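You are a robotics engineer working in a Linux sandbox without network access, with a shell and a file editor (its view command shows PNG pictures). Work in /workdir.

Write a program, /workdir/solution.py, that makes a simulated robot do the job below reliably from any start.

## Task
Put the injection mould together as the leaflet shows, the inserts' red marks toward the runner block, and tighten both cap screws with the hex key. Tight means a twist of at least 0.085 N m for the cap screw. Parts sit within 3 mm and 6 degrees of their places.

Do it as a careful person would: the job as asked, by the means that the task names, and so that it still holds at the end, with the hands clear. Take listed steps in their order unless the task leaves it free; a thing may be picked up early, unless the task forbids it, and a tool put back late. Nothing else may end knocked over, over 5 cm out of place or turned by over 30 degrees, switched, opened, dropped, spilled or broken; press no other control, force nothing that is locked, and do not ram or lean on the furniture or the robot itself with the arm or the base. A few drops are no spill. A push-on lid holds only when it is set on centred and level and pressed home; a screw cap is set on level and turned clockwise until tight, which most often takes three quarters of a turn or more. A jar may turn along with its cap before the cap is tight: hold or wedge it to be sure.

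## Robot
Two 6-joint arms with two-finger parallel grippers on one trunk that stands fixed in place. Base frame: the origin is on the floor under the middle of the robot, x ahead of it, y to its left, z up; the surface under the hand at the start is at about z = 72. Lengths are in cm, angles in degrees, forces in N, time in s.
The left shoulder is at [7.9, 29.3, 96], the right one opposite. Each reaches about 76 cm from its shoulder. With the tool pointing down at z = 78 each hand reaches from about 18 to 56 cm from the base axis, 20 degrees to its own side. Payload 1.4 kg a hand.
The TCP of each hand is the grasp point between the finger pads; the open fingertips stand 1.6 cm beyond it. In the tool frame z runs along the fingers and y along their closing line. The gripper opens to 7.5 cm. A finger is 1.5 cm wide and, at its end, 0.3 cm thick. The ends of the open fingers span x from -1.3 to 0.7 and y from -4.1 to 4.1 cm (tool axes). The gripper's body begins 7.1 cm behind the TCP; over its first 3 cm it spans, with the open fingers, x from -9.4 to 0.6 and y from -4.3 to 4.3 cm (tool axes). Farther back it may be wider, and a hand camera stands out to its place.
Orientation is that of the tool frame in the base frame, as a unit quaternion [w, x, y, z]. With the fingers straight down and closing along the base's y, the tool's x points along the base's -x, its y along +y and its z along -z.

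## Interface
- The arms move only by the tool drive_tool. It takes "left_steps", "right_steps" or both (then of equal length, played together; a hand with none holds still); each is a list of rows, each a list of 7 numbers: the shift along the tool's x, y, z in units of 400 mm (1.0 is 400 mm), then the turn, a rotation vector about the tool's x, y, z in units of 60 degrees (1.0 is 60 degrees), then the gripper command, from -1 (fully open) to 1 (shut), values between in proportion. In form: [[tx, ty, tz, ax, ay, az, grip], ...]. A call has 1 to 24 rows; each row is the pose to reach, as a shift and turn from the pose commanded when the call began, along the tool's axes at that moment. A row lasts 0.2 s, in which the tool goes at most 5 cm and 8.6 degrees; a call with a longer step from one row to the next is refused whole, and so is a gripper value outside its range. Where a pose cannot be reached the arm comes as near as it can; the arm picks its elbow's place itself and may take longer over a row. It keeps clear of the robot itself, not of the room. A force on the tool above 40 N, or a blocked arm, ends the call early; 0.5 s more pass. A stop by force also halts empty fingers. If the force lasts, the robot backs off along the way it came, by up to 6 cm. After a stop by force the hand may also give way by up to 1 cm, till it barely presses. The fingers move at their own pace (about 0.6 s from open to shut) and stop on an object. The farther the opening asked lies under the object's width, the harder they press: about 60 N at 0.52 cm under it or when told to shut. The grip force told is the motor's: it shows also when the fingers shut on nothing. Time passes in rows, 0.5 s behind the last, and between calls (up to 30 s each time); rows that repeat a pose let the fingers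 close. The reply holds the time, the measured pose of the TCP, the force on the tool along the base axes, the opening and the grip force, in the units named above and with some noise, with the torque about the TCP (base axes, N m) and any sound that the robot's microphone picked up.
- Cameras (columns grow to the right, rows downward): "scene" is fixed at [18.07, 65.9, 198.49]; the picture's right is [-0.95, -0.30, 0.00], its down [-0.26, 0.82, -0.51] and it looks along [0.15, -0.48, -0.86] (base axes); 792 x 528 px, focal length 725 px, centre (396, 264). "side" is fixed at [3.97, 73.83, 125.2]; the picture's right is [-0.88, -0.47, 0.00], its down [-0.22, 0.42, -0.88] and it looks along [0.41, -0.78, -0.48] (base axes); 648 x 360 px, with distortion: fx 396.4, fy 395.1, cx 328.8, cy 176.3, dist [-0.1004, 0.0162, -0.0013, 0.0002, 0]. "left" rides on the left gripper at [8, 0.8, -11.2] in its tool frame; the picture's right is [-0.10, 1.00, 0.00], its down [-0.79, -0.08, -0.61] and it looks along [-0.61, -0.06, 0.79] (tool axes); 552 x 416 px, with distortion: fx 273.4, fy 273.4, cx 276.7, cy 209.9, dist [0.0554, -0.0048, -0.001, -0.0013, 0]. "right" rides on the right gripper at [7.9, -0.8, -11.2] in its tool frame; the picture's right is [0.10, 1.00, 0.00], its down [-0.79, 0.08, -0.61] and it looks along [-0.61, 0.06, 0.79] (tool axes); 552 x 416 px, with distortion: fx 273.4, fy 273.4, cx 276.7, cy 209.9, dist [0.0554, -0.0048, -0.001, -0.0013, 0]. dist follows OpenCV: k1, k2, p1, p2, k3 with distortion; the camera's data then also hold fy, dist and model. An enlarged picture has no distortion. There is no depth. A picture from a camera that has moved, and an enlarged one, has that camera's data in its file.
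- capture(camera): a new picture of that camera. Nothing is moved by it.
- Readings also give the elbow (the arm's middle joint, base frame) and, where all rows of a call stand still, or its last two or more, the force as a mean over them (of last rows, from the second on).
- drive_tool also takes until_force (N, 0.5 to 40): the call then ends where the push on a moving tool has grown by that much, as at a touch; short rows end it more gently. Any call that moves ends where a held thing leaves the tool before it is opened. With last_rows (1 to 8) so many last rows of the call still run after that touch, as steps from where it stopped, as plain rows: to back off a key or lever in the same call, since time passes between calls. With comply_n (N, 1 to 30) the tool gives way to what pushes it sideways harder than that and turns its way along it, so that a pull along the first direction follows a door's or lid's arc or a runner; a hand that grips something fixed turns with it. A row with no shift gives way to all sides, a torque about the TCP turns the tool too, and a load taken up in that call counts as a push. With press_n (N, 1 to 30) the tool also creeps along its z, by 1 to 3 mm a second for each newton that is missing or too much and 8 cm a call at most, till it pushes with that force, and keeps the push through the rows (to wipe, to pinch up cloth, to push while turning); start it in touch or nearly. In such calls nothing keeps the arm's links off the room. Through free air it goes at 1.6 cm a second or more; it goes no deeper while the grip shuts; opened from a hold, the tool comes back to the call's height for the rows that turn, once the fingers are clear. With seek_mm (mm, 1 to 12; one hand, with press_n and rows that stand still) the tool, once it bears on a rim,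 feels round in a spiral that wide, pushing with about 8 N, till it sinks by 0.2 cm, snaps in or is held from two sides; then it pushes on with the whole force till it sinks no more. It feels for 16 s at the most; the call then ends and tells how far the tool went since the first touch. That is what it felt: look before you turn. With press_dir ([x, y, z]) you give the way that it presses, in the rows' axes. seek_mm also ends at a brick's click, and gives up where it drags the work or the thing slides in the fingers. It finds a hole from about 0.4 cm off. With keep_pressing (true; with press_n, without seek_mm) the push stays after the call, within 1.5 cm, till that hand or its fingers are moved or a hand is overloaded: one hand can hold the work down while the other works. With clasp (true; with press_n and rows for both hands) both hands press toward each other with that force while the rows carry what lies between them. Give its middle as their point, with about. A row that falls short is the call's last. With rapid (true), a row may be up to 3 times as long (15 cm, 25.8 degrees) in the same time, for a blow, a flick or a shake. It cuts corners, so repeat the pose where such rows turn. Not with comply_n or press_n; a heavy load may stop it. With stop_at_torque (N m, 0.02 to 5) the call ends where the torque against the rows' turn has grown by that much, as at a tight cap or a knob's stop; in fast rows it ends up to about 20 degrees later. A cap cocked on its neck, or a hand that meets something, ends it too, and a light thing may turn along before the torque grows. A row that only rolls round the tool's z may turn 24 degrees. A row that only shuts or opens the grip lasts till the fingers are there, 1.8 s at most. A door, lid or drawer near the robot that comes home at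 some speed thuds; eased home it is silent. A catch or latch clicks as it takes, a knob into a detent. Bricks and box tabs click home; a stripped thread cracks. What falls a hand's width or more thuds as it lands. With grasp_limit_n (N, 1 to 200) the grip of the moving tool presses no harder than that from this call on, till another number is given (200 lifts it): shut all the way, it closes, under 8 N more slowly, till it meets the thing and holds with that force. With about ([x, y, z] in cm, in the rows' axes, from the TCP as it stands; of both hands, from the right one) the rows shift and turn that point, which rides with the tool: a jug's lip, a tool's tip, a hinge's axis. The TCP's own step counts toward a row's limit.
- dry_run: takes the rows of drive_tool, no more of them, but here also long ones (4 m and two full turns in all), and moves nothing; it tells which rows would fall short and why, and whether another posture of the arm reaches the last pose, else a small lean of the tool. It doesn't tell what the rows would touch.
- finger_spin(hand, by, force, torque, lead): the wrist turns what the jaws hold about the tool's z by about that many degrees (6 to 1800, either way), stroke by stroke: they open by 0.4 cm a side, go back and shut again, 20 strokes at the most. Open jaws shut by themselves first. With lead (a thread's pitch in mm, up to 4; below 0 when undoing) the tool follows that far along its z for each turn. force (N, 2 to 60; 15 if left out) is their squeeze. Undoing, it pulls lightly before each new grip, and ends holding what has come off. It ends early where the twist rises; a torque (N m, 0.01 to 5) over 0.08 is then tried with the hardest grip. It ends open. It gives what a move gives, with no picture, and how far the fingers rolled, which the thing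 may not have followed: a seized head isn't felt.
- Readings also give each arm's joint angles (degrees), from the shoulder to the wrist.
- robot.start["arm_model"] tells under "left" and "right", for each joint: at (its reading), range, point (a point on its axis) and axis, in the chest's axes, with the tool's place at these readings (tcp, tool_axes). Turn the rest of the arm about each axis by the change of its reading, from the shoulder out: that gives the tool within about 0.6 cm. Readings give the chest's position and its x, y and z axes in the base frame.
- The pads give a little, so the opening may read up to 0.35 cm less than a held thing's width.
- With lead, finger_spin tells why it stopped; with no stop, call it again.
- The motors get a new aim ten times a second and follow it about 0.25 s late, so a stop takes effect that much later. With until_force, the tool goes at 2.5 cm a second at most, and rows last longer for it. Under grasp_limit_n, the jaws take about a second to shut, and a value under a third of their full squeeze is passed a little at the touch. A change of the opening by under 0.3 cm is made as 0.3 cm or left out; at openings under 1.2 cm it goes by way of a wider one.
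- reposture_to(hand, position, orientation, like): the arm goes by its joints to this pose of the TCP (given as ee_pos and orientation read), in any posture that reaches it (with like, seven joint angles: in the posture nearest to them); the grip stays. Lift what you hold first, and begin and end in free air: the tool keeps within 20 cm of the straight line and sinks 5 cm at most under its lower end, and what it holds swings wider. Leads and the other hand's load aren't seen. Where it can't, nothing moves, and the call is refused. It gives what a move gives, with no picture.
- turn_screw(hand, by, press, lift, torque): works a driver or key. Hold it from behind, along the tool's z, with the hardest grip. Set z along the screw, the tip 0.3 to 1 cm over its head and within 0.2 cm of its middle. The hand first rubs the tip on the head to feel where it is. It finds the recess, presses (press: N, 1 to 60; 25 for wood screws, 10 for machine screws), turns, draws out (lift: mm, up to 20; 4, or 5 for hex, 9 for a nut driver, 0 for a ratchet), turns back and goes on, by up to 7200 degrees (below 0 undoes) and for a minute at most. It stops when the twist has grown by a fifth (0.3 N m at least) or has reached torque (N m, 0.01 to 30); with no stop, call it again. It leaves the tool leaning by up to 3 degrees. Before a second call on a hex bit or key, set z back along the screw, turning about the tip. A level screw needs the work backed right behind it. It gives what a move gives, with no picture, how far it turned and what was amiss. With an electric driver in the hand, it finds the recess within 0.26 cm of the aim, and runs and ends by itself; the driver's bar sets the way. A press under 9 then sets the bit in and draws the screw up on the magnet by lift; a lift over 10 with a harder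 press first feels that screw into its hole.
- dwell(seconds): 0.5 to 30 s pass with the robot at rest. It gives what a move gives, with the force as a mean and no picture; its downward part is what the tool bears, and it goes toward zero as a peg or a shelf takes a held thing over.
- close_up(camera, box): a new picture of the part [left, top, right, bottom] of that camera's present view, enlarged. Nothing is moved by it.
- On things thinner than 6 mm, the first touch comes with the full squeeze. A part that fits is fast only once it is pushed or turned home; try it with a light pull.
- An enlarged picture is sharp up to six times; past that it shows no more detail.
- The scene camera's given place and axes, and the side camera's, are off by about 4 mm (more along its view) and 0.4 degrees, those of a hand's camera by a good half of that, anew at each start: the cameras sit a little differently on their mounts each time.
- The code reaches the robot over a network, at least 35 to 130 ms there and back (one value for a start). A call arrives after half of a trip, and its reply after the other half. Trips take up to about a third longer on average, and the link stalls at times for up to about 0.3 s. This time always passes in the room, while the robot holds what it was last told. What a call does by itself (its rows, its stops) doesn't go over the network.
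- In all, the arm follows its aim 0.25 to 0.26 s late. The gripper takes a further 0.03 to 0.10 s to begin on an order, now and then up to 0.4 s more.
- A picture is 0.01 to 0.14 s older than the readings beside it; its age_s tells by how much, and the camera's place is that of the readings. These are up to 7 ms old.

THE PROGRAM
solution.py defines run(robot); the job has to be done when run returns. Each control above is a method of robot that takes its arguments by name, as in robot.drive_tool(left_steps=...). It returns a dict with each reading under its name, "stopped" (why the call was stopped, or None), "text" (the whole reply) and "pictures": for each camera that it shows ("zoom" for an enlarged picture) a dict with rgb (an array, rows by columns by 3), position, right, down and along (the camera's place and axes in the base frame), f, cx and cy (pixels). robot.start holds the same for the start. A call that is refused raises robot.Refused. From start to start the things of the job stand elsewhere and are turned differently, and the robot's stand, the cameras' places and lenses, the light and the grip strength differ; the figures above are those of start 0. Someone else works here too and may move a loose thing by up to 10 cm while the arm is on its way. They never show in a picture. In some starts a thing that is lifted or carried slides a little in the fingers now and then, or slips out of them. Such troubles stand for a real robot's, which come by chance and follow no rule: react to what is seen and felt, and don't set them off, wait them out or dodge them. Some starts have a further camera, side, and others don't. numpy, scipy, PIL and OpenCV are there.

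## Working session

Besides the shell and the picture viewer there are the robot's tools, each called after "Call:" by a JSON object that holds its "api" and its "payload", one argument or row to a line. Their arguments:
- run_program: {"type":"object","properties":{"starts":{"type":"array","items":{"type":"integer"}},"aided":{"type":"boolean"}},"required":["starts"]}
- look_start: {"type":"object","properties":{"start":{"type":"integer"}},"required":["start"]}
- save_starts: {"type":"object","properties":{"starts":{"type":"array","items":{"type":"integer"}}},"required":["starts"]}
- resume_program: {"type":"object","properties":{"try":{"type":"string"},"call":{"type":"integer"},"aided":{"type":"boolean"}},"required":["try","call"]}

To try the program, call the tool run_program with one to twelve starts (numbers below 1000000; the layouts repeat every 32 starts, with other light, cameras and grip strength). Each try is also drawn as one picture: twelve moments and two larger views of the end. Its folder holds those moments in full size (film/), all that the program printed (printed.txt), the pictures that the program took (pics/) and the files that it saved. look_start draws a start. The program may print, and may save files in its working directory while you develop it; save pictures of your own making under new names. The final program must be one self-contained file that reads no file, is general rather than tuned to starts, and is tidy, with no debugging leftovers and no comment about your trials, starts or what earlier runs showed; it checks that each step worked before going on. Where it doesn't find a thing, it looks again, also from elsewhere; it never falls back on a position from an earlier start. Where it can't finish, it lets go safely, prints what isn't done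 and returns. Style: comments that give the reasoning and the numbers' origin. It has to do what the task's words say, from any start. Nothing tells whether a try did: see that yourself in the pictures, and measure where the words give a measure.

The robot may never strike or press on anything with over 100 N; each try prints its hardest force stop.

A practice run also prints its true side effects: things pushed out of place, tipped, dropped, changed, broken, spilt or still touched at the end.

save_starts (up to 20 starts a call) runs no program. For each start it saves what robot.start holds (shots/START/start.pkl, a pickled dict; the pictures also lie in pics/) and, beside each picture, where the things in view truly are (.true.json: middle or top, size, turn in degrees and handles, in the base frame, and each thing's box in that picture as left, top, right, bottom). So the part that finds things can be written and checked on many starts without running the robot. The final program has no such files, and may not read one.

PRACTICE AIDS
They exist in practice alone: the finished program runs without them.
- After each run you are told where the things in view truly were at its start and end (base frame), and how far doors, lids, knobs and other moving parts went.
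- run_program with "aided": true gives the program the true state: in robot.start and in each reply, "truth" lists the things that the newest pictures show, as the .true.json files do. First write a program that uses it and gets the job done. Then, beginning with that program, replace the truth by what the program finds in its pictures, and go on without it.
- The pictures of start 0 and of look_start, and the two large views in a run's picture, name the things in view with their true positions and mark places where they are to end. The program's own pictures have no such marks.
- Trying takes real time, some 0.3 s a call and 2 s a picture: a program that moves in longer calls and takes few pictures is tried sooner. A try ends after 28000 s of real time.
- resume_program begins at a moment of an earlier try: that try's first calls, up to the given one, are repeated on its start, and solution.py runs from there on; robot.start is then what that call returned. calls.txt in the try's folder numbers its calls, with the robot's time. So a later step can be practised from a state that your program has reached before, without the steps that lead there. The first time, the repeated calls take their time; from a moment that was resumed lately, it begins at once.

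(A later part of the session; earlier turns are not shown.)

```bash
cd /workdir && cat src/00_head.py src/10_geometry.py src/20_shapes.py src/25_kinds.py
```

```text
"""Puts the injection mould together and tightens its two cap screws."""
import functools
import itertools
from contextlib import suppress

import cv2
import numpy as np
from scipy.spatial import ConvexHull
from scipy.spatial.transform import Rotation


class Setback(Exception):
    """A step didn't work out; it can be tried again from what is then seen."""
# ---------------------------------------------------------------- geometry
# Lengths are in cm and angles in degrees. A pose is a 4 x 4 matrix; a twist
# is a shift and a rotation vector, six numbers.

RAD = np.pi / 180
X, Y, Z = np.eye(3)
DOWN = np.diag([-1.0, 1.0, -1.0])   # fingers down, camera toward the robot


def norm(v):
    return float(np.linalg.norm(v))


def unit(v):
    v = np.asarray(v, float)
    return v / (np.linalg.norm(v, axis=-1, keepdims=True) + 1e-12)


def rot(vector):
    return cv2.Rodrigues(np.asarray(vector, float) * RAD)[0]


def rotvec(R):
    skew = np.array([R[2, 1] - R[1, 2], R[0, 2] - R[2, 0], R[1, 0] - R[0, 1]]) / 2
    angle = np.arctan2(norm(skew), (np.trace(R) - 1) / 2)
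    return unit(skew) * angle / RAD if angle < 3 else Rotation.from_matrix(R).as_rotvec() / RAD


def pose(R=None, p=(0, 0, 0)):
    T = np.eye(4)
    T[:3, 3] = p
    if R is not None:
        T[:3, :3] = R
    return T


def shift(*p):
    return pose(None, p if len(p) == 3 else p[0])


def turn(vector):
    return pose(rot(vector))


def inv(T):
    return pose(T[:3, :3].T, -T[:3, :3].T @ T[:3, 3])


def at(T, points):
    return np.asarray(points, float) @ T[:3, :3].T + T[:3, 3]


def from_twist(v):
    return pose(rot(v[3:]), v[:3])


def twist(T):
    return np.r_[T[:3, 3], rotvec(T[:3, :3])]


def carried(covariance, T):
    """The covariance of a twist in one frame, in another frame in which that one lies at T."""
    A = np.kron(np.eye(2), T[:3, :3])
    A[:3, 3:] = np.cross(T[:3, 3], T[:3, :3].T).T * RAD
    return A @ covariance @ A.T


def spread(*sigmas):
    return np.diag(np.array(sigmas, float) ** 2)


def angle_between(a, b):
    return float(np.arctan2(norm(np.cross(a, b)), np.dot(a, b)) / RAD)


def swing(a, b):
    """The least rotation that takes direction a to direction b."""
    axis = np.cross(a, b)
    if norm(axis) < 1e-9:
        axis = np.cross(a, X if abs(a[0]) < 0.9 else Y)
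    return rot(unit(axis) * angle_between(a, b))


def turn_about(point, R):
    return pose(R, point - R @ point)


def heading(v):
    return float(np.arctan2(v[1], v[0]) / RAD)


def wrap(angle, period=360):
    return (angle + period / 2) % period - period / 2


def weights(*sigmas):
    return np.diag(1 / np.array(sigmas, float) ** 2)


def circle(radius, z=0.0, centre=(0, 0), n=12):
    a = np.arange(n) * 2 * np.pi / n
    return np.c_[centre[0] + radius * np.cos(a), centre[1] + radius * np.sin(a), np.full(n, z)]


class Solid:
    """A convex body, kept as its faces (outward normal, offset) and a ball that holds it."""

    def __init__(self, corners):
        self.corners = np.asarray(corners, float)
        self.faces = np.unique(ConvexHull(self.corners).equations.round(5), axis=0)
        self.centre = (self.corners.min(0) + self.corners.max(0)) / 2
        self.radius = np.linalg.norm(self.corners - self.centre, axis=1).max()

    def clearance(self, points):
        """Distance of each point from the body (too small off its edges), below 0 inside."""
        return (points @ self.faces[:, :3].T + self.faces[:, 3]).max(-1)

    def hides(self, points, eye, margin):
        a = points @ self.faces[:, :3].T + self.faces[:, 3] - margin
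        b = self.faces[:, :3] @ eye + self.faces[:, 3] - margin
        t = a / np.where(np.abs(a - b) < 1e-9, 1e-9, a - b)
        enter = np.where((a > 0) & (b <= 0), t, 0).max(1)
        leave = np.where((a <= 0) & (b > 0), t, 1).min(1)
        return (enter < leave) & ~((a > 0) & (b > 0)).any(1)


def box(x, y, z):
    return Solid(list(itertools.product(x, y, z)))


class Crowd:
    """Many solids at their poses, for measuring many points' distances from them at once."""

    def __init__(self, placed):
        faces = [solid.faces @ inv(T) for solid, T in placed]
        self.firsts = np.cumsum([0] + [len(f) for f in faces[:-1]])
        self.faces = np.concatenate(faces).astype(np.float32)

    def clearance(self, points):
        beyond = self.faces[:, :3] @ points.T.astype(np.float32) + self.faces[:, 3:]
        return np.maximum.reduceat(beyond, self.firsts).min(0)


class Shape:
    """What a camera can see of a thing: sample points along its edges, the sides
    of its round parts, and the solids that hide other things or are in a hand's way.

    An edge point has a tangent, an outward direction, and a shade: 1 where the
    inner side is known to be the darker, -1 the lighter, 0 where light decides.
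    """

    def __init__(self, black=False):
        self.black = black     # such a thing shows only its outline against the background
        self.polished = False  # such a one mirrors what it stands on
        self.edges = np.zeros((0, 11))
        self.rods = []
        self.solids = []

    def add(self, points, tangents, outward, shade, step):
        n = len(points)
        self.edges = np.r_[self.edges, np.c_[points, np.broadcast_to(tangents, (n, 3)),
                                             np.broadcast_to(outward, (n, 3)),
                                             np.full(n, shade), np.full(n, step)]]
        return self

    def line(self, a, b, outward, shade=0):
        a, b = np.asarray(a, float), np.asarray(b, float)
        n = max(2, int(norm(b - a) / 0.07))
        points = a + np.outer((np.arange(n) + 1) / (n + 1), b - a)
        return self.add(points, unit(b - a), outward, shade, norm(b - a) / n)

    def outline(self, corners, shade=0):
        corners = np.asarray(corners, float)
        for a, b in zip(corners, np.roll(corners, -1, 0)):
            away, along = (a + b) / 2 - corners.mean(0), unit(b - a)
            self.line(a, b, unit(away - along * (away @ along)), shade)
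        return self

    def rectangle(self, x, y, z, shade=0):
        return self.outline([(x[0], y[0], z), (x[1], y[0], z), (x[1], y[1], z), (x[0], y[1], z)], shade)

    def rim(self, radius, z, centre=(0, 0), shade=1):
        """With a radius below 0, outward is toward the centre."""
        n = int(np.clip(abs(radius) * 110, 24, 120))
        outward = circle(1.0, n=n)
        return self.add(circle(radius, z, centre, n), np.cross(Z, outward), outward, shade, 2 * np.pi * abs(radius) / n)

    def block(self, x, y, z, foot=True, solid=True, shade=0):
        self.rectangle(x, y, z[1], shade)
        if foot:
            self.rectangle(x, y, z[0])
        for a, b in itertools.product(x, y):
            self.line((a, b, z[0]), (a, b, z[1]), unit([a - np.mean(x), b - np.mean(y), 0]))
        if solid:
            self.solids.append(box(x, y, z))
        return self

    def rod(self, radius, a, b, shade=0, solid=True):
        a, b = np.asarray(a, float), np.asarray(b, float)
        self.rods.append((radius, a, b, shade))
        if solid:
            section = circle(radius) @ swing(Z, unit(b - a)).T
            self.solids.append(Solid(np.r_[section + a, section + b]))
        return self

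    def seen_from(self, eye):
        """All edge points, with the outlines that the round parts show to this eye."""
        sides = Shape()
        for radius, a, b, shade in self.rods:
            axis = unit(b - a)
            toward = eye - a - axis * ((eye - a) @ axis)
            c = radius / max(norm(toward), radius * 1.01)
            for side in (-1, 1):
                outward = c * unit(toward) + side * np.sqrt(1 - c * c) * np.cross(axis, unit(toward))
                sides.line(a + radius * outward, b + radius * outward, outward, shade)
        return np.r_[self.edges, sides.edges]


class Body:
    """A shape at a pose. It hides what lies behind it or within the margin of its outline."""

    def __init__(self, shape, T, margin=0.08):
        self.shape, self.T, self.margin = shape, T, margin
        self.seen = 0          # edge points that were in view in the last fit
        self.length = 0.0      # of the edges that they stand for
        self.match = 0.0       # the share of them that lay on an edge of the picture
# ---------------------------------------------------------------- the things
# The station's frame has its origin on the mat under the middle of the bolster, y along
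# the bolster (to the robot's left) and z up. Sizes were measured in enlarged pictures.
# A part's own frame has its origin in the middle of the face that goes down in the mould.

TABLE = -0.8                 # the mat is this thick
MAT_X, MAT_Y = (-16.0, 16.9), (-43.0, 43.0)
BOLSTER_TOP, POCKET_FLOOR, INSERT_TOP, PLATE_TOP = 2.8, 1.6, 4.0, 5.4
PILLAR_HOLES = [(x, y) for x in (1.6, -1.6) for y in (-9.0, 9.0)]
CORE_HOLES = [(x, y) for x in (0.85, -0.85) for y in (-4.3, 4.3)]
SCREW_HOLES = [(0.0, -7.0), (0.0, 7.0)]
PIN_RACK_HOLES = [(2.0, 25.1 + 3.6 * k) for k in range(5)]
PILLAR_RACK_HOLES = [(9.5, 25.5 + 4.5 * k) for k in range(4)]
SCREW_RACK_HOLES = [(-7.5, -22.17), (-7.5, -26.0)]
PIN_RACK_TOP, PILLAR_RACK_TOP, SCREW_RACK_TOP = 1.4, 2.18, 2.56
SCREW_LENGTH, RECESS_DEPTH = 3.7, 0.4
SCREW_START, SCREW_HOME = 2.7, 2.29     # the height of a screw's tip on the thread's beginning, and run down
PLATE_SEAT = shift(0, 0, INSERT_TOP)
HOLE_FLOOR = 0.4             # of the holes in the racks and in the bolster


def span(half, middle=0.0):
    return middle - half, middle + half


def mat_shape():
    shape = Shape().block(MAT_X, MAT_Y, (TABLE, 0), foot=False)
    shape.solids.append(box(span(60), span(90), (TABLE - 5, TABLE)))
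    return shape


def leaflet_shape():
    """The foot of the leaflet, in strips. Its pictures of the parts are not to be taken for parts."""
    shape = Shape()
    shape.solids = [Solid([(x, y + across, z) for across in (0, 13) for x, z in ((22.5, -1), (27, 9), (30, -1))])
                    for y in range(-27, 25, 13)]
    return shape


def racks_shape():
    shape = Shape()
    for x, y, top in [((0.7, 3.3), (23.3, 41.3), PIN_RACK_TOP), ((8.0, 11.0), (23.5, 41.0), PILLAR_RACK_TOP),
                      ((-9.1, -5.9), (-32.7, -20.36), SCREW_RACK_TOP),
                      ((-1.65, 3.55), (-34.52, -32.52), 1.32), ((-1.65, 0.73), (-27.0, -26.0), 1.32)]:
        shape.block(x, y, (0, top), foot=False, shade=-1)
    for radius, top, holes in ((0.455, PIN_RACK_TOP, PIN_RACK_HOLES), (0.655, PILLAR_RACK_TOP, PILLAR_RACK_HOLES),
                               (0.35, SCREW_RACK_TOP, SCREW_RACK_HOLES)):
        for centre in holes:
            shape.rim(radius, top, centre)
    return shape


def bolster_shape():
    shape = Shape().block(span(4.5), span(11.5), (0, BOLSTER_TOP), foot=False, solid=False)
    for centre in PILLAR_HOLES:
        shape.rim(0.615, BOLSTER_TOP, centre)
    for centre in SCREW_HOLES:
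        shape.rim(0.3, BOLSTER_TOP, centre)
    for y in (span(2.14, -3.6), span(1.14), span(2.14, 3.6)):
        shape.rectangle(span(2.14), y, BOLSTER_TOP)
    shape.rim(0.415, POCKET_FLOOR)
    # The floor, and the walls round and between the pockets.
    shape.solids += [box(span(4.5), span(11.5), (0, POCKET_FLOOR))]
    for side in (-1, 1):
        for x, y in [((2.14 * side, 4.5 * side), span(11.5)), (span(2.14), (5.74 * side, 11.5 * side)),
                     (span(2.14), (1.14 * side, 1.46 * side))]:
            shape.solids.append(box(x, y, (POCKET_FLOOR, BOLSTER_TOP)))
    return shape


def pin_shape(radius, length, chamfer):
    shape = Shape().rod(radius, (0, 0, chamfer), (0, 0, length - chamfer))
    for z, inward in ((0, chamfer), (length, -chamfer)):
        shape.rim(radius - chamfer, z, shade=0).rim(radius, z + inward, shade=0)
    return shape


def block_shape(x, y, top):
    """Half its length and width, and the height of its face. Its foot has a chamfer of 0.12 cm."""
    shape = Shape().block(span(x), span(y), (0.12, 2.4)).rectangle(span(x - 0.12), span(y - 0.12), 0)
    shape.solids = [Solid([(a, b, z) for inset, z in ((0.12, 0), (0, 0.12), (0, top)) for a in span(x - inset) for b in span(y - inset)])]
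    return shape


def insert_shape():
    """The red marks lie on a ledge on the side toward -x."""
    shape = block_shape(2.1, 2.1, 2.2)
    for side in (-1, 1):
        shape.rim(0.42, 2.2, (0.7, 0.85 * side), shade=0)
        shape.rectangle((-2.08, -1.71), (0.4 * side, 1.6 * side), 2.42)
    shape.solids.append(box((-2.1, -1.7), span(2.1), (0.12, 2.4)))
    return shape


def runner_shape():
    shape = block_shape(1.1, 2.1, 2.4)
    for x, y in itertools.product((-1, 1), span(0.23)):      # the groove across its top
        shape.line((0.45 * x, y, 2.4), (1.1 * x, y, 2.4), Y).line((1.1 * x, y, 2.4), (1.1 * x, y, 2.2), Y)
        shape.line((1.1 * x, y, 2.2), (1.1 * x, 0, 2.2), Z)
    return shape.rim(0.46, 2.4).rim(0.46, 0)


def plate_shape():
    shape = Shape().block(span(2.8), span(10.5), (0, 1.4))
    for radius, centres in ((0.65, PILLAR_HOLES), (0.475, CORE_HOLES), (0.335, SCREW_HOLES), (0.615, [(0, 0)])):
        for centre in centres:
            shape.rim(radius, 1.4, centre, shade=0)
    return shape


def screw_shape():
    shape = Shape(black=True).rod(0.293, (0, 0, 0.1), (0, 0, 3.1), 1).rod(0.486, (0, 0, 3.1), (0, 0, 3.69), 1)
    return shape.rim(0.22, 0.02).rim(0.29, 0.11).rim(0.486, 3.1).rim(0.48, 3.7)


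def bush_shape():
    shape = Shape().rod(0.6, (0, 0, 0.1), (0, 0, 1.4)).rod(1.3, (0, 0, 1.4), (0, 0, 2.68))
    for radius, z in ((0.5, 0), (1.3, 1.4), (1.3, 2.68), (1.18, 2.8), (0.67, 2.8)):
        shape.rim(radius, z, shade=0)
    return shape


def ring_shape():
    shape = Shape(black=True).rod(2.4, (0, 0, 0), (0, 0, 1.1), solid=False)
    for radius, z in itertools.product((2.4, -1.33), (0, 1.1)):
        shape.rim(radius, z, shade=0)
    inner, outer = circle(1.36), circle(2.4)
    for k in range(12):
        wedge = np.r_[inner[[k - 1, k]], outer[[k - 1, k]]]
        shape.solids.append(Solid(np.r_[wedge, wedge + 1.1 * Z]))
    return shape


KEY_LENGTH, KEY_ARM = 9.26, 3.34      # to the middle of the bend, from either end


def key_shape():
    """The long arm stands on the origin; the short one points along +x."""
    shape = Shape(black=True).rod(0.27, (0, 0, 0), (0, 0, KEY_LENGTH - 0.7))
    shape.rod(0.27, (0.7, 0, KEY_LENGTH), (KEY_ARM, 0, KEY_LENGTH)).rim(0.27, 0, shade=0)
    section = circle(0.27, n=6)[:, [2, 1, 0]] + (KEY_ARM, 0, KEY_LENGTH)
    shape.outline(section).solids.append(box((-0.2, 0.7), span(0.25), (KEY_LENGTH - 0.7, KEY_LENGTH + 0.2)))
    return shape


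# One finger in the tool's axes: (x, z) round its face, and its thickness there.
FINGER_TIP = [(0.6, 1.6, 0.3), (-0.5, 1.6, 0.3), (-1.4, 0.7, 0.45), (-2.66, -1.13, 0.77), (0.6, -1.13, 0.77)]
FINGER_ROOT = [(0.6, -1.13, 0.77), (-2.66, -1.13, 0.77), (-5.1, -3.5, 1.75), (-7, -4.5, 2.2), (0.6, -6.1, 2.9), (-7, -6.1, 2.4)]


@functools.lru_cache(None)
def hand_shape(opening):
    """The fingers at an opening, and the gripper's body as far as the hand's camera sees it."""
    shape = Shape()
    for side in (-1, 1):
        def point(x, z, thickness=0.0):
            return x, side * (opening / 2 + thickness), z
        for piece in (FINGER_TIP, FINGER_ROOT):
            shape.solids.append(Solid([point(*p) for p in piece] + [point(*p[:2]) for p in piece]))
        outer = [point(0.58, 1.4, 0.33), point(0.6, -1.13, 0.77), point(0.6, -3.5, 1.75)]
        inner = [point(0.4, 1.61), point(-0.5, 1.61), point(-1.39, 0.7), point(-3.05, -1.7)]
        for points, outward in ((outer, side * Y), (inner, -side * Y)):
                shape.line(a, b, outward, 1)
        shape.line(point(0.58, 1.6, 0.03), point(0.58, 1.6, 0.2), Z, 1)
    shape.solids += [box((-9.4, 0.9), span(5.5), (-10, -5.3))]
    return shape
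# ---------------------------------------------------------------- how each kind is held and laid down

class Grasp:
    """A tool pose G in a part's frame: the point `pad` of the tool meets the part's axis at
    `height`. A lean above 0 lowers the gripper's body, one below 0 its camera. Cost weighs
    the grasp in a plan, and `mould` is what is added for fitting the part with it."""

    def __init__(self, width, height, pad=(0, 0, 1.1), yaw=0, lean=0, cost=0.0, mould=None, about=np.eye(4)):
        self.G = about @ pose(rot(yaw * Z) @ rot(lean * Y) @ DOWN, height * Z) @ inv(shift(pad))
        self.width, self.cost = width, cost
        self.mould = (lean / 14) ** 2 if mould is None else mould


NEVER = 1e3
OFF_MIDDLE = 4      # the cost of taking a rod near its end, as it has to be where something lies beside its middle


class Kind:
    """Turns are the moves that leave the part as it was; rests the ways in which it can be laid down. After a
    fall it may also lie in one of the falls, or lean on something about as one of the props does. Homes are its
    places in the racks. Drop is how far over its seat it is let go, where the fingers can't follow it all the way."""

    def __init__(self, name, shape, turns, grasps, weight, rests=(np.eye(4),), falls=(), props=(), homes=(), drop=0.0):
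        self.name, self.shape, self.grasps, self.weight, self.rests, self.homes = name, shape, grasps, weight, rests, homes
        self.turns, self.falls, self.drop = np.array(turns), falls, drop
        self.round = len(turns) > 4
        corners = np.concatenate([s.corners for s in shape.solids])
        self.middle = (corners.min(0) + corners.max(0)) / 2
        self.radius = np.linalg.norm(corners - self.middle, axis=1).max()
        self.skin = np.concatenate([np.linspace(a, b, int(norm(b - a) / 0.3) + 2) for s in shape.solids
                                    for a, b in s.corners[ConvexHull(s.corners).simplices[:, :2]]])
        self.points = np.r_[corners[::1 + len(corners) // 50], shape.edges[::30, :3], self.skin[::1 + len(self.skin) // 23]]
        self.lies, self.fallen, self.propped = map(self.turned, (rests, falls, props))
        self.ups = np.concatenate([(rest @ self.turns)[:, 2, :3] for rest in (*rests, *falls, *props)])
        self.postures = np.repeat(["rests", "fallen", "propped"], np.array([len(rests), len(falls), len(props)]) * len(turns))

    def turned(self, rests):
        """Every way of lying so on a level top, in turns that move no point by over 0.45 cm."""
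        lies = []
        for rest in rests:
            alike = np.isclose((rest @ self.turns)[:, 2, :3], rest[2, :3], atol=0.01).all(1).sum()
            count = 1 if alike > 4 else max(int(14 * self.radius), 30) // alike
            lies += [turn(360 / alike * k / count * Z) @ rest for k in range(count)]
        return np.reshape(lies, (-1, 4, 4))


def about_axis(count):
    return [turn(360 * k / count * Z) for k in range(count)]


def lying(radius, length, slope=0.0):
    """A rod laid down, its foot toward +x."""
    return shift(0, 0, radius) @ turn((slope - 90) * Y) @ shift(0, 0, -length / 2)


def leaning(radius, length, slopes=(22, 42, 62)):
    """A rod that has fallen against something."""
    return [shift(0, 0, length / 2 * np.sin(abs(slope) * RAD)) @ lying(radius * np.cos(slope * RAD), length, slope) for slope in slopes]


def tipped(half, axis, slopes):
    """A flat part that has come down with one edge on something."""
    return [shift(0, 0, half * np.sin(abs(slope) * RAD)) @ turn(slope * axis) for slope in slopes]


def rod_grasps(radius, middle, top=None, yaw=0, cost=0.0):
    """For a rod that lies: the fingers' lowest corner reaches to 0.1 cm over the table. The hand can lean
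    50 degrees toward the camera's side before it meets the table. Taken so at its top, the rod can be
    stood up by leaning the hand the other way for the rest of the quarter turn."""
    grasps = []
    for way, slant in itertools.product((1, -1), (-50, -42, -35, -18, 0, 18, 35)):
        lean, down = slant + 90 * way, (-np.sin(slant * RAD), np.cos(slant * RAD))
        corner = 0.6 if slant < 0 else -0.5
        x = (corner - (radius - 0.1) * down[0]) * min(1.0, abs(slant) / 50)
        pad = x, 0, 1.6 - (radius - 0.1 - (corner - x) * down[0]) / down[1]
        stands = top is not None and 0 < lean < 60
        grasps.append(Grasp(2 * radius, top if stands else middle, pad, yaw, lean, cost, 4 + abs(lean - 48) / 8 if stands else NEVER))
    return grasps


def end_grasps(radius, length):
    """From end to end, for a rod that has rolled against something. The fingers keep to its free side."""
    return [Grasp(length, 0, (x, 0, 1.7 - radius), cost=OFF_MIDDLE + 2, mould=NEVER, about=pose(rot(90 * X), length / 2 * Z))
            for x in (0.35, -0.25)]


def pin_kind(name, radius, length, chamfer, depth, weight, holes=()):
    """Depth is how far the fingers reach down a pin that stands."""
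    standing = [Grasp(2 * radius, length - depth + 0.5, lean=lean) for lean in (0, 12, 25, -15, -30, -45)]
    flip = turn_about(length / 2 * Z, rot(180 * Y))
    return Kind(name, pin_shape(radius, length, chamfer), about_axis(24) + [flip @ S for S in about_axis(24)],
                standing + rod_grasps(radius, length / 2, length - 0.45) + rod_grasps(radius, length - 0.5, cost=OFF_MIDDLE)
                + end_grasps(radius, length), weight,
                [np.eye(4), lying(radius, length)], (), leaning(radius, length), [shift(*hole, HOLE_FLOOR) for hole in holes])


def block_grasps(*size):
    """Across each pair of faces and from all round, the pads 0.7 cm from the middle toward the
    hand: so the fingertips stay clear of the table, and of the bolster when the block is home.
    Low over the table the hand can lean 37 degrees one way and 53 the other, which just turns a block over."""
    grasps, leans = [], [quarter + lean for quarter in range(-180, 180, 90) for lean in (0, 15, 30, 37, 45, 53, 60, 75)]
    for R, lean in itertools.product([rot(90 * k * Z) for k in range(4)] + [rot(90 * X), rot(-90 * X)], leans):
        toward = R @ rot(lean * Y) @ Z
        pad = np.minimum(np.array(size) / 2 - 0.5, 0.7) * np.clip(toward / 0.7, -1, 1) ** 3 + size[2] / 2 * Z
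        grasps.append(Grasp(np.abs(R[:, 1]) @ size, 0, lean=lean, mould=(lean / 10) ** 2, about=pose(R, pad)))
    return grasps


def on_sides(half, axis):
    return [shift(0, 0, half) @ turn(90 * way * axis) @ shift(0, 0, -1.2) for way in (1, -1)]


def upside_down(height):
    return shift(0, 0, height) @ turn(180 * Y)


LEANS = (0, 15, -15, -28, -40, -46, -51)
# Weights (N) are those of steel, brass and copper of these sizes; the plate's is from the sag that it causes.
BRASS = pin_kind("brass sprue pin", 0.4, 3.4, 0.1, 1.0, 0.15, PIN_RACK_HOLES)
CORE = pin_kind("core pin", 0.4, 2.6, 0.1, 0.9, 0.1)
PILLAR = pin_kind("guide pillar", 0.6, 5.6, 0.15, 1.8, 0.5, PILLAR_RACK_HOLES)
PILLAR.shape.polished = True
RUNNER = Kind("runner block", runner_shape(), about_axis(2), block_grasps(2.2, 4.2, 2.4), 1.8,
              [np.eye(4), on_sides(1.1, Y)[0]], [upside_down(2.4), on_sides(2.1, X)[0]],
              [T for axis in circle(1.0, n=8)[:4] for T in tipped(1.8, axis, (27,))] + tipped(1.1, Y, (60,)))
INSERT = Kind("cavity insert", insert_shape(), about_axis(1), block_grasps(4.2, 4.2, 2.4), 3.2,
              [np.eye(4), *on_sides(2.1, Y)], [upside_down(2.4), *on_sides(2.1, X)],
              [T for axis in circle(1.0, n=8) for T in tipped(2.4, axis, (25,))])
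PLATE = Kind("mould plate", plate_shape(), about_axis(2),
             [Grasp(5.6, 0.75 + abs(lean) / 200, yaw=90, lean=lean) for lean in LEANS], 4.3,
             props=tipped(10.5, X, (7, 14)) + tipped(2.8, Y, (16, 32)))
SCREW = Kind("cap screw", screw_shape(), about_axis(24),
             rod_grasps(0.5, 3.4, 3.4) + [Grasp(1.0, 3.4, (0, 0, 1.35), lean=lean) for lean in (0, 15, -15)]
             + rod_grasps(0.3, 2.0, cost=OFF_MIDDLE) + rod_grasps(0.3, 0.8, cost=OFF_MIDDLE) + end_grasps(0.39, 3.7), 0.1,
             [lying(0.39, 3.7, 4.8)], props=leaning(0.3, 3.7), drop=0.6)
# On its side the bush lies on its head alone, or tipped by 28 degrees onto its stem. Where there is
# no room beside the head of a fallen one, it is taken by its stem, or from end to end.
BUSH = Kind("sprue bush", bush_shape(), about_axis(24),
            [Grasp(2.6, 2.2, lean=lean) for lean in LEANS] + [Grasp(2.6, 2.1, lean=lean) for lean in (27, 38, 45, *range(60, 300, 15))]
            + [Grasp(1.2, 0.5, lean=lean, cost=OFF_MIDDLE) for lean in range(135, 226, 15)] + end_grasps(0.6, 2.8), 0.6,
            [np.eye(4), lying(1.3, 2.8), lying(1.15, 2.8, 28.3)], [upside_down(2.8)],
            [lying(1.6, 2.8, slope) for slope in (-60, -30, 60)], [shift(-7.5, -30.5, SCREW_RACK_TOP - 1.4)])
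RING = Kind("locating ring", ring_shape(), about_axis(24),
            [Grasp(4.8, 0.7 + abs(lean) / 200, lean=lean) for lean in LEANS], 1.0, props=tipped(2.4, Y, (16, 32)))
KEY_HOME = pose(np.array([X, Z, -Y]).T, (-0.67, -24.23, 1.57))
# A key that has fallen may lean on something with either end, or be rolled: its short arm hangs from a rest, or lies on one.
KEY_PROPS = ([T @ turn(90 * way * Z) for T in leaning(0.27, KEY_LENGTH, (-28, -11, 11, 28)) for way in (1, -1)]
             + [shift(0, 0, lift) @ lying(0.27, KEY_LENGTH) @ turn(roll * way * Z) for roll, lift in ((114, 1.3), (66, 0)) for way in (1, -1)])
KEY = Kind("hex key", key_shape(), about_axis(1), rod_grasps(0.27, 5.8, yaw=90) + rod_grasps(0.27, 2.5, yaw=90, cost=OFF_MIDDLE), 0.25,
           [lying(0.27, KEY_LENGTH) @ turn(90 * way * Z) for way in (1, -1)], (), KEY_PROPS, [KEY_HOME])
# For work the key is taken on its rests with the hand leaning about 30 degrees, and stood up by leaning it the other
# way. Rolled toward the robot, the hand reaches rests that are farther off, and its body still clears the mat.
WORKING_GRASPS = [Grasp(0.55, 4.7, (0, 0, 1.2), yaw, lean) for yaw, lean in ((-75, -58), (-70, -62), (-65, -62), (-62, -66))]
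PARTS = [BRASS, RUNNER] + [INSERT] * 2 + [CORE] * 4 + [PILLAR] * 4 + [PLATE] + [SCREW] * 2 + [BUSH, RING, KEY]


class Part(Body):
    """T is None while it isn't known where the part is; doubt is T's covariance."""

    def __init__(self, kind, T=None):
        super().__init__(kind.shape, T)
        self.kind, self.doubt = kind, spread(0.1, 0.1, 0.05, 1, 1, 1)
        self.fitted = self.lost = False
        self.only_view = None      # the one picture that it was found in, where that leaves its pose in doubt

    def middle(self):
        return at(self.T, self.kind.middle)

    def points(self):
        return at(self.T, self.kind.points)

    def posture(self):
        return self.kind.postures[(self.kind.ups @ self.T[2, :3]).argmax()]

    def has_fallen(self):
        return self.posture() != "rests"
```

```bash
cd /workdir && cat src/30_vision.py src/45_room.py
```

```text
# ---------------------------------------------------------------- fitting shapes to a picture

class View:
    """A picture with its lens and the camera's pose T (x right, y down, z along the view)."""

    def __init__(self, picture, T=None):
        self.rgb = np.ascontiguousarray(picture["rgb"])
        self.height, self.width = self.rgb.shape[:2]
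        self.f = np.array([picture["f"], picture.get("fy", picture["f"])], float)
        self.centre = np.array([picture["cx"], picture["cy"]], float) - 0.5   # to pixel indices
        self.dist = np.array(picture.get("dist", [0] * 5), float)
        self.T = given_pose(picture) if T is None else T
        self.smooth = cv2.GaussianBlur(self.rgb.astype(np.float32), (0, 0), 0.7)
        grey = self.rgb[::2].mean(2, dtype=np.float32)
        self.grain = 0.3 + 0.6 * float(np.median(np.abs(grey[:, 2:] - grey[:, :-2])))
        self.hiders = []       # bodies that ride with the camera, posed in its axes

    def pixels(self, local):
        x, y = (local[:, :2] / np.maximum(local[:, 2:], 0.5)).T
        k1, k2, p1, p2, _ = self.dist
        r2 = x * x + y * y
        gain = 1 + np.minimum(r2, 3) * (k1 + k2 * np.minimum(r2, 3))
        return np.c_[x * gain + 2 * p1 * x * y + p2 * (r2 + 2 * x * x),
                     y * gain + p1 * (r2 + 2 * y * y) + 2 * p2 * x * y] * self.f + self.centre

    def project(self, points):
        return self.pixels(at(inv(self.T), np.atleast_2d(points)))

    def inside(self, uv, border=0):
        return ((uv > border) & (uv < np.array([self.width, self.height]) - 1 - border)).all(-1)

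    def rays(self, uv):
        K = np.array([[self.f[0], 0, self.centre[0]], [0, self.f[1], self.centre[1]], [0, 0, 1]])
        flat = cv2.undistortPoints(np.asarray(uv, float).reshape(-1, 1, 2), K, self.dist).reshape(-1, 2)
        return unit(np.c_[flat, np.ones(len(flat))] @ self.T[:3, :3].T)

    def on_level(self, uv, z):
        """Where the rays through these pixels meet the level z."""
        rays = self.rays(uv)
        return self.T[:3, 3] + rays * ((z - self.T[2, 3]) / np.minimum(rays[:, 2], -0.02))[:, None]

    def scale(self, point):
        """Pixels per cm at a point."""
        return self.f[0] / max(at(inv(self.T), point)[2], 1.0)

    def hidden(self, points, bodies, own=None):
        """Which points are hidden behind bodies, or behind what rides with the camera."""
        hidden = np.zeros(len(points), bool)
        placed = [(b, b.T) for b in bodies] + [(b, self.T @ b.T) for b in self.hiders]
        rays = unit(points - self.T[:3, 3])
        for body, T in placed:
            margin = -0.025 if body is own else body.margin
            back = inv(T)
            for solid in body.shape.solids:
                centre = at(T, solid.centre) - self.T[:3, 3]
                near = ~hidden & (centre @ centre - (rays @ centre) ** 2 < (solid.radius + abs(margin)) ** 2)
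                if near.any():
                    hidden[near] = solid.hides(at(back, points[near]), at(back, self.T[:3, 3]), margin)
        return hidden

    def sample(self, uv, image=None):
        uv = uv.astype(np.float32)
        return cv2.remap(self.smooth if image is None else image, uv[..., 0], uv[..., 1],
                         cv2.INTER_LINEAR, borderMode=cv2.BORDER_REPLICATE)


def given_pose(picture):
    axes = np.array([picture["right"], picture["down"], picture["along"]], float).T
    u, _, vt = np.linalg.svd(axes)
    return pose(u @ vt, picture["position"])


class Outline:
    """The edge points of one body that a view shows, some four pixels apart."""

    def __init__(self, view, body, others, most=450):
        self.view, self.body, self.swell = view, body, 0.0
        self.edges = body.shape.seen_from(at(inv(body.T), view.T[:3, 3]))
        self.locate()
        keep = view.inside(self.uv, 3) & (self.local[:, 2] > 1)
        self.spacing = spacing = max(4.0, self.length[keep].sum() / (1.5 * most))
        travelled = np.floor(np.cumsum(np.where(keep, np.minimum(self.length, spacing), 0)) / spacing)
        keep &= np.diff(travelled, prepend=-1) > 0
        self.edges = self.edges[keep]
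        if len(self.edges):
            self.edges = self.edges[~view.hidden(at(body.T, self.edges[:, :3]), [body] + others, body)]
        self.locate()
        if len(self.edges) and body.shape.black:
            behind = view.T[:3, 3] + 100 * view.rays(self.uv + self.normal * (1 + 0.03 * view.scale(body.T[:3, 3])))
            self.edges = self.edges[~view.hidden(behind, [body], body)]
            self.locate()

    def locate(self):
        view, E = self.view, self.edges
        self.T = inv(view.T) @ self.body.T
        self.local = at(self.T, E[:, :3])
        self.uv = view.pixels(self.local)
        along = (view.pixels(self.local + 0.01 * E[:, 3:6] @ self.T[:3, :3].T) - self.uv) * 100
        out = view.pixels(self.local + 0.01 * E[:, 6:9] @ self.T[:3, :3].T) - self.uv
        self.length = np.linalg.norm(along, axis=1) * E[:, 10]
        self.along = unit(along)
        self.normal = np.c_[self.along[:, 1], -self.along[:, 0]]
        self.normal *= np.where((self.normal * out).sum(1) < 0, -1, 1)[:, None]
        self.origin, self.direction = self.uv, self.normal

    def search(self, reach):
        """Finds the picture's edges across each point, to a fraction of a pixel."""
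        self.locate()
        steps = np.arange(-reach - 2, reach + 3)
        grid = self.uv[:, None] + steps[:, None] * self.normal[:, None]
        profile = sum(self.view.sample(grid + k * self.along[:, None]) for k in (-1.3, 0, 1.3)) / 3
        slope = (profile[:, 2:] - profile[:, :-2]) / 2
        size = np.sqrt((slope ** 2).mean(2))
        left, mid, right = size[:, :-2], size[:, 1:-1], size[:, 2:]
        self.offsets = steps[2:-2] + 0.5 * (left - right) / np.minimum(left - 2 * mid + right, -1e-6)
        # Shadows and reflections change slowly; a true edge stands out of the grain
        # and is a few per cent of the brightness at least.
        floor = 0.8 * self.view.grain + 0.012 * profile[:, 2:-2].mean(2)
        self.strength = np.where((mid >= left) & (mid > right), np.clip(1 - floor / (mid + 1e-6), 0, 1), 0)
        self.strength *= np.where(slope[:, 1:-1, 1] * self.edges[:, 9:10] < -0.6 * mid, 0.1, 1)

    def residuals(self, width):
        """Distance (pixels) of each point to its likeliest edge, and the trust in it."""
        self.T = inv(self.view.T) @ self.body.T
        self.local = at(self.T, self.edges[:, :3])
        moved = ((self.view.pixels(self.local) - self.origin) * self.direction).sum(1)
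        gaps = self.offsets - moved[:, None] - self.swell
        trust = self.strength / (1 + (gaps / width) ** 2) ** 2
        best = (np.arange(len(gaps)), trust.argmax(1))
        return gaps[best], trust[best]

    def judge(self):
        """Marks the points that lie on an edge. A polished thing that stands shows none against
        the green mat, except at its top; those points are left out."""
        gaps, trust = self.residuals(3.0)
        good = (np.abs(gaps) < 1.3) & (trust > 0.25)
        red, green, blue = self.view.sample((self.uv + 3 * self.normal)[None])[0].T
        heights = at(self.body.T, self.edges[:, :3])[:, 2]
        keep = good | (heights > heights.max() - 1.3) | (green < 0.54 * (red + blue)) | (not self.body.shape.polished)
        self.edges, self.good = self.edges[keep], good[keep]
        self.locate()

    def weakest_side(self):
        """The least share of points on an edge, among those that face one of eight ways."""
        sides = [self.good[facing].mean() for way in circle(1.0, n=8)[:, :2] for facing in [self.normal @ way > 0.6] if facing.sum() > 5]
        return min(sides, default=0)

    def slopes(self):
        """How a twist of the camera, and one of the body, moves each point across its edge."""
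        x, y, z = self.local.T
        nx, ny = (self.direction * self.view.f).T
        g = np.c_[nx / z, ny / z, -(nx * x + ny * y) / z ** 2]
        own = g @ self.T[:3, :3]
        return -np.c_[g, np.cross(self.local, g) * RAD], np.c_[own, np.cross(self.edges[:, :3], own) * RAD]


def edge_response(view, level):
    """The picture's slopes at 1 / level of its size, each cut to a length of about one."""
    small = cv2.resize(view.smooth, None, fx=1 / level, fy=1 / level, interpolation=cv2.INTER_AREA)
    small = cv2.GaussianBlur(np.log(small + 25), (0, 0), 0.8)
    gx, gy = (cv2.Sobel(small, cv2.CV_32F, *d, scale=1 / 8) for d in ((1, 0), (0, 1)))
    channel = (gx * gx + gy * gy).argmax(2)[..., None]
    g = np.dstack([np.take_along_axis(d, channel, 2) for d in (gx, gy)])
    return g / (np.linalg.norm(g, axis=2, keepdims=True) + 0.03)


def best_shift(view, outlines, reach, response=None):
    """The shift in the picture, up to reach pixels, that lays the outlines best on
    its edges, and the mean response there."""
    level = int(np.clip(round(reach / 12), 1, 4))
    response = edge_response(view, level) if response is None else response
    every = max(1, sum(len(o.uv) for o in outlines) // 250)
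    uv, normal, shade = (np.concatenate(v)[::every] for v in zip(*[(o.uv, o.normal, o.edges[:, 9]) for o in outlines]))
    if len(uv) < 6:
        return np.zeros(2), 0.0
    n = int(reach / level) + 1
    padded = np.pad(response, ((n + 1, n + 1), (n + 1, n + 1), (0, 0)))
    total = np.zeros((2 * n + 1, 2 * n + 1), np.float32)
    for (u, v), direction, sign in zip(np.round((uv + 0.5) / level + 0.5).astype(int), normal.astype(np.float32), shade):
        across = padded[v:v + 2 * n + 1, u:u + 2 * n + 1] @ direction
        total += (np.abs(across) if sign == 0 else np.maximum(across * sign, 0)) ** 2
    grid = np.arange(-n, n + 1)
    v, u = np.unravel_index((total * (1 - 0.12 * np.add.outer(grid ** 2, grid ** 2) / n ** 2)).argmax(), total.shape)
    return np.array([u - n, v - n], float) * level, float(total[v, u]) / len(uv)


def fit(views, bodies, mover, expected, tie, others=(), reach=8):
    """Moves the mover (the one view, or the one body) till the bodies' edges lie on the pictures'.
    Tie is the inverse covariance of its expected pose; others only hide things. Returns what
    the pictures alone say of that pose, as an inverse covariance."""
    for distance in [d for d in (reach, reach // 2) if d > 4] + [4, 3]:
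        if distance in (reach, 4):
            outlines = [Outline(v, b, [o for o in list(bodies) + list(others) if o is not b]) for v in views for b in bodies]
            outlines = [o for o in outlines if len(o.edges)]
        for outline in outlines:
            outline.search(distance)
        for width in np.geomspace(0.7 * distance, max(0.8, 0.25 * distance), 4):
            H, g = np.zeros((6, 6)), -tie @ twist(inv(expected) @ mover.T)
            for outline in outlines:
                gaps, trust = outline.residuals(width)
                J = outline.slopes()[0 if mover is outline.view else 1]
                # Neighbours along an edge err together: each counts as a pixel off.
                trust = trust / max(1.0, 0.5 * width) ** 2
                # Light and a shape's small errors move all its edges outward or inward alike. That is taken
                # out, or a pin that looks 0.1 mm too thick would seem 2 mm too near.
                share = trust / (trust.sum() + (0.25 + 0.006 * outline.view.scale(outline.body.T[:3, 3])) ** -2)
                gaps = gaps + outline.swell
                outline.swell = share @ gaps
                trusted = (J - share @ J).T * trust
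                H += trusted @ J
                g += trusted @ gaps
            mover.T = mover.T @ from_twist(np.linalg.solve(H + tie, g))
    for body in bodies:
        body.seen, body.match, body.length = 0, 0.0, 0.0
    for outline in outlines:
        outline.judge()
        outline.body.seen, outline.body.match = len(outline.good), float(outline.good.mean())
        outline.body.length = len(outline.good) * outline.spacing / outline.view.scale(outline.body.T[:3, 3])
    for view in views:
        view.outlines = [o for o in outlines if o.view is view]
    return H


def align(view, bodies, covariance, others, camera=False):
    """Fits the camera (with camera=True) to bodies of known place, or else the one body
    given, from a guess that is uncertain by this covariance. Returns the number of edge
    points that found their edge, their share, and what the picture tells of the camera."""
    mover = view if camera else bodies[0]
    outlines = [Outline(view, b, [o for o in bodies + others if o is not b]) for b in bodies]
    outlines = [o for o in outlines if len(o.edges)]
    if sum(len(o.edges) for o in outlines) < 10:
        for body in bodies:
            body.seen, body.match, body.length = 0, 0.0, 0.0
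        return 0, 0.0, None
    J = np.concatenate([o.slopes()[0 if camera else 1] for o in outlines])
    reach = 4 + 2.5 * np.sqrt(((J @ covariance) * J).sum(1).max())     # pixels, two and a half sigmas
    expected, tie = mover.T, np.linalg.inv(covariance)
    if reach > 10:
        gaps = np.concatenate([o.normal for o in outlines]) @ best_shift(view, outlines, min(reach, 140))[0]
        mover.T = expected @ from_twist(np.linalg.solve(J.T @ J / 20 + tie, J.T @ gaps / 20))
    information = fit([view], bodies, mover, expected, tie, others, int(min(reach, 14)))
    good = sum(b.seen * b.match for b in bodies)
    return good, good / max(1, sum(b.seen for b in bodies)), information
# ---------------------------------------------------------------- keeping clear

# What stands round the station, in its frame and a little enlarged: the leaflet on
# its stand, the trolley with its tray that overhangs the table, and the wall.
LEAFLET_STAND = Solid([(x, y, z) for y in (-27, 25) for x, z in ((22.5, -1), (35.5, 27), (50, 27), (50, -1))])
FURNITURE = [LEAFLET_STAND, box((7, 90), (50.5, 110), (33, 42)), box((10, 90), (58, 110), (-5, 42)), box(span(90), (-90, -59.2), (-5, 90))]
# The beam that carries the arms, the mast on it and the shoulders, in the base frame.
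TRUNK = ([box((-7, 16.6), span(43), (80, 86)), box((-7, 6), span(6), (86, 170))]
         + [box((0, 12.5), span(5.5, 30 * side), (86, 101)) for side in (1, -1)])
# Balls that cover the arm: the link, the place on it, and the radius.
ARM_BALLS = ([(1, (0, 0, z), 4.5) for z in (19, 26.4)] + [(2, (x, 0, 6), 3.8) for x in (4, 9, 14, 19)]
             + [(3, (0, 0, 0), 4.2), (3, (6, 0, -WRIST_DROP), 3.8), (4, (0, 0, 0), 3.5), (5, (0, 0, -4), 3.3)])


@functools.lru_cache(None)
def hand_points(opening, side):
    """Points on the hand, each with the room that it needs: more far from the fingertips,
    since an error in the hand's lean shows there."""
    rim = np.array([(0.6, -6.1, 2.9), (0.6, -3.5, 1.75), (0.6, -1.13, 0.77), (0.6, 1.6, 0.3), (-0.5, 1.6, 0.3), (-1.4, 0.7, 0.45),
                    (-3.05, -1.7, 0.9), (-5.1, -3.5, 1.2), (-7, -4.5, 1.2), (-9.4, -5.1, 1.0)])
    rim = np.r_[rim, (rim[1:] + rim[:-1]) / 2]
    points = [(x, way * (opening / 2 + t), z) for x, z, thickness in rim for t in (0, thickness) for way in (-1, 1)]
    points += itertools.product((-9.4, -6, -2.5, 0.6), (-5, -2.5, 0, 2.5, 5), (-7,))
    points += itertools.product((-9.4, 0.6), (-5, 5), (-10,))
    points = np.array(points)
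    room = 0.04 * np.linalg.norm(points - (0, 0, 1.6), axis=1)
    camera = [(8.3, 0.8 * side, -11.5, 1.9), (5, 0.5 * side, -11.5, 0.9)]
    return np.r_[np.c_[points, room], camera]


def arm_balls(arm, q):
    frames = links(arm.side, q + arm.offsets)
    return np.array([[*at(arm.base, at(frames[link], place)), radius] for link, place, radius in ARM_BALLS])


class Surroundings:
    """All that one arm, with what it holds, has to keep clear of. Alone, it counts on the other arm's making way."""

    def __init__(self, bench, arm, ignore=None, alone=False):
        self.arm = arm
        other = bench.other(arm)
        parts = [p for p in bench.parts if p.T is not None and p is not ignore and p is not arm.held]
        self.ground = Crowd([(s, np.eye(4)) for s in bench.mat.shape.solids])
        self.things = Crowd([(s, b.T) for b in [bench.racks, bench.bolster] + parts for s in b.shape.solids]
                            + [(s, np.eye(4)) for s in FURNITURE] + [(s, arm.base) for s in TRUNK])
        self.small = np.concatenate([p.points() for p in parts] + [at(bench.racks.T, bench.racks.shape.edges[::12, :3])])
        q = other.parked if alone else other.q
        hand = at(other.tool(q), [(-4.4, 0, -7), (0, 0, -1), (8, 0, -11)])
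        self.balls = np.r_[arm_balls(other, q), np.c_[hand, (7, 5, 3)]]

    def room(self, q, opening, load=True):
        """How far (cm) the arm at these readings is from the ground, and from all else."""
        arm, opening = self.arm, round(opening, 1)
        T, hand = arm.tool(q), hand_points(opening, arm.side)
        balls = np.r_[np.c_[at(T, hand[:, :3]), hand[:, 3]], arm_balls(arm, q) + (0, 0, 0, 0.5)]
        if load and arm.held is not None:
            balls = np.r_[balls, np.pad(at(T @ arm.grasp, arm.held.kind.points), ((0, 0), (0, 1)))]
        centres, radii = balls[:, :3], balls[:, 3]
        near = at(inv(T), self.small[np.linalg.norm(self.small - T[:3, 3], axis=1) < 14])
        room = [(self.things.clearance(centres) - radii).min(),
                (np.linalg.norm(centres[::3, None] - self.balls[:, :3], axis=2) - radii[::3, None] - self.balls[:, 3]).min() - 3]
        room += [s.clearance(near).min() for s in hand_shape(opening).solids if len(near)]
        return (self.ground.clearance(centres) - radii).min(), min(room)

    def passable(self, a, b, margin=1.6):
        """Whether the straight way between two sets of joint angles is free. The margin covers the
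        lag and play of a moving arm; where an end is tighter, the way may not be tighter still."""
        n = int(np.abs((b - a) * (1, 1, 0.8, 0.5, 0.4, 0.25)).sum() / 2) + 2
        way, begin = np.linspace(a, b, n + 1), min(*self.room(a, self.arm.opening), 0)
        for k in sorted(range(1, n), key=lambda k: -(k & -k)):      # coarse to fine
            if min(self.room(way[k], self.arm.opening)) < min(margin, begin + 0.3 * k, 0.3 * (n - k)):
                return False
        return True

    def route(self, goal):
        """Joint angles to pass through on the way to the goal, or None."""
        arm = self.arm
        if self.passable(arm.q, goal):
            return [goal]
        ways = [[arm.joints(shift(0, 0, rise) @ arm.tool(q)) for q in (arm.q, goal)] for rise in (3, 6, 10, 15)]
        chance = np.random.default_rng(0)
        for size in np.linspace(0.3, 2, 150):
            # Drawing the upper arm back both lifts the hand and brings it in.
            change = size * chance.normal((0, -12, 3, 0, 0, 0), (6, 10, 10, 12, 6, 12))
            ways.append([arm.q + change, goal + change] if chance.random() < 0.6 else [(arm.q + goal) / 2 + 1.5 * change])
        for way in ways:
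            way = [q for q in way if leeway(q) > 0 and min(self.room(q, arm.opening)) > 1.6]
            if way and all(self.passable(a, b) for a, b in zip([arm.q] + way, way + [goal])):
                return way + [goal]
        return None
```

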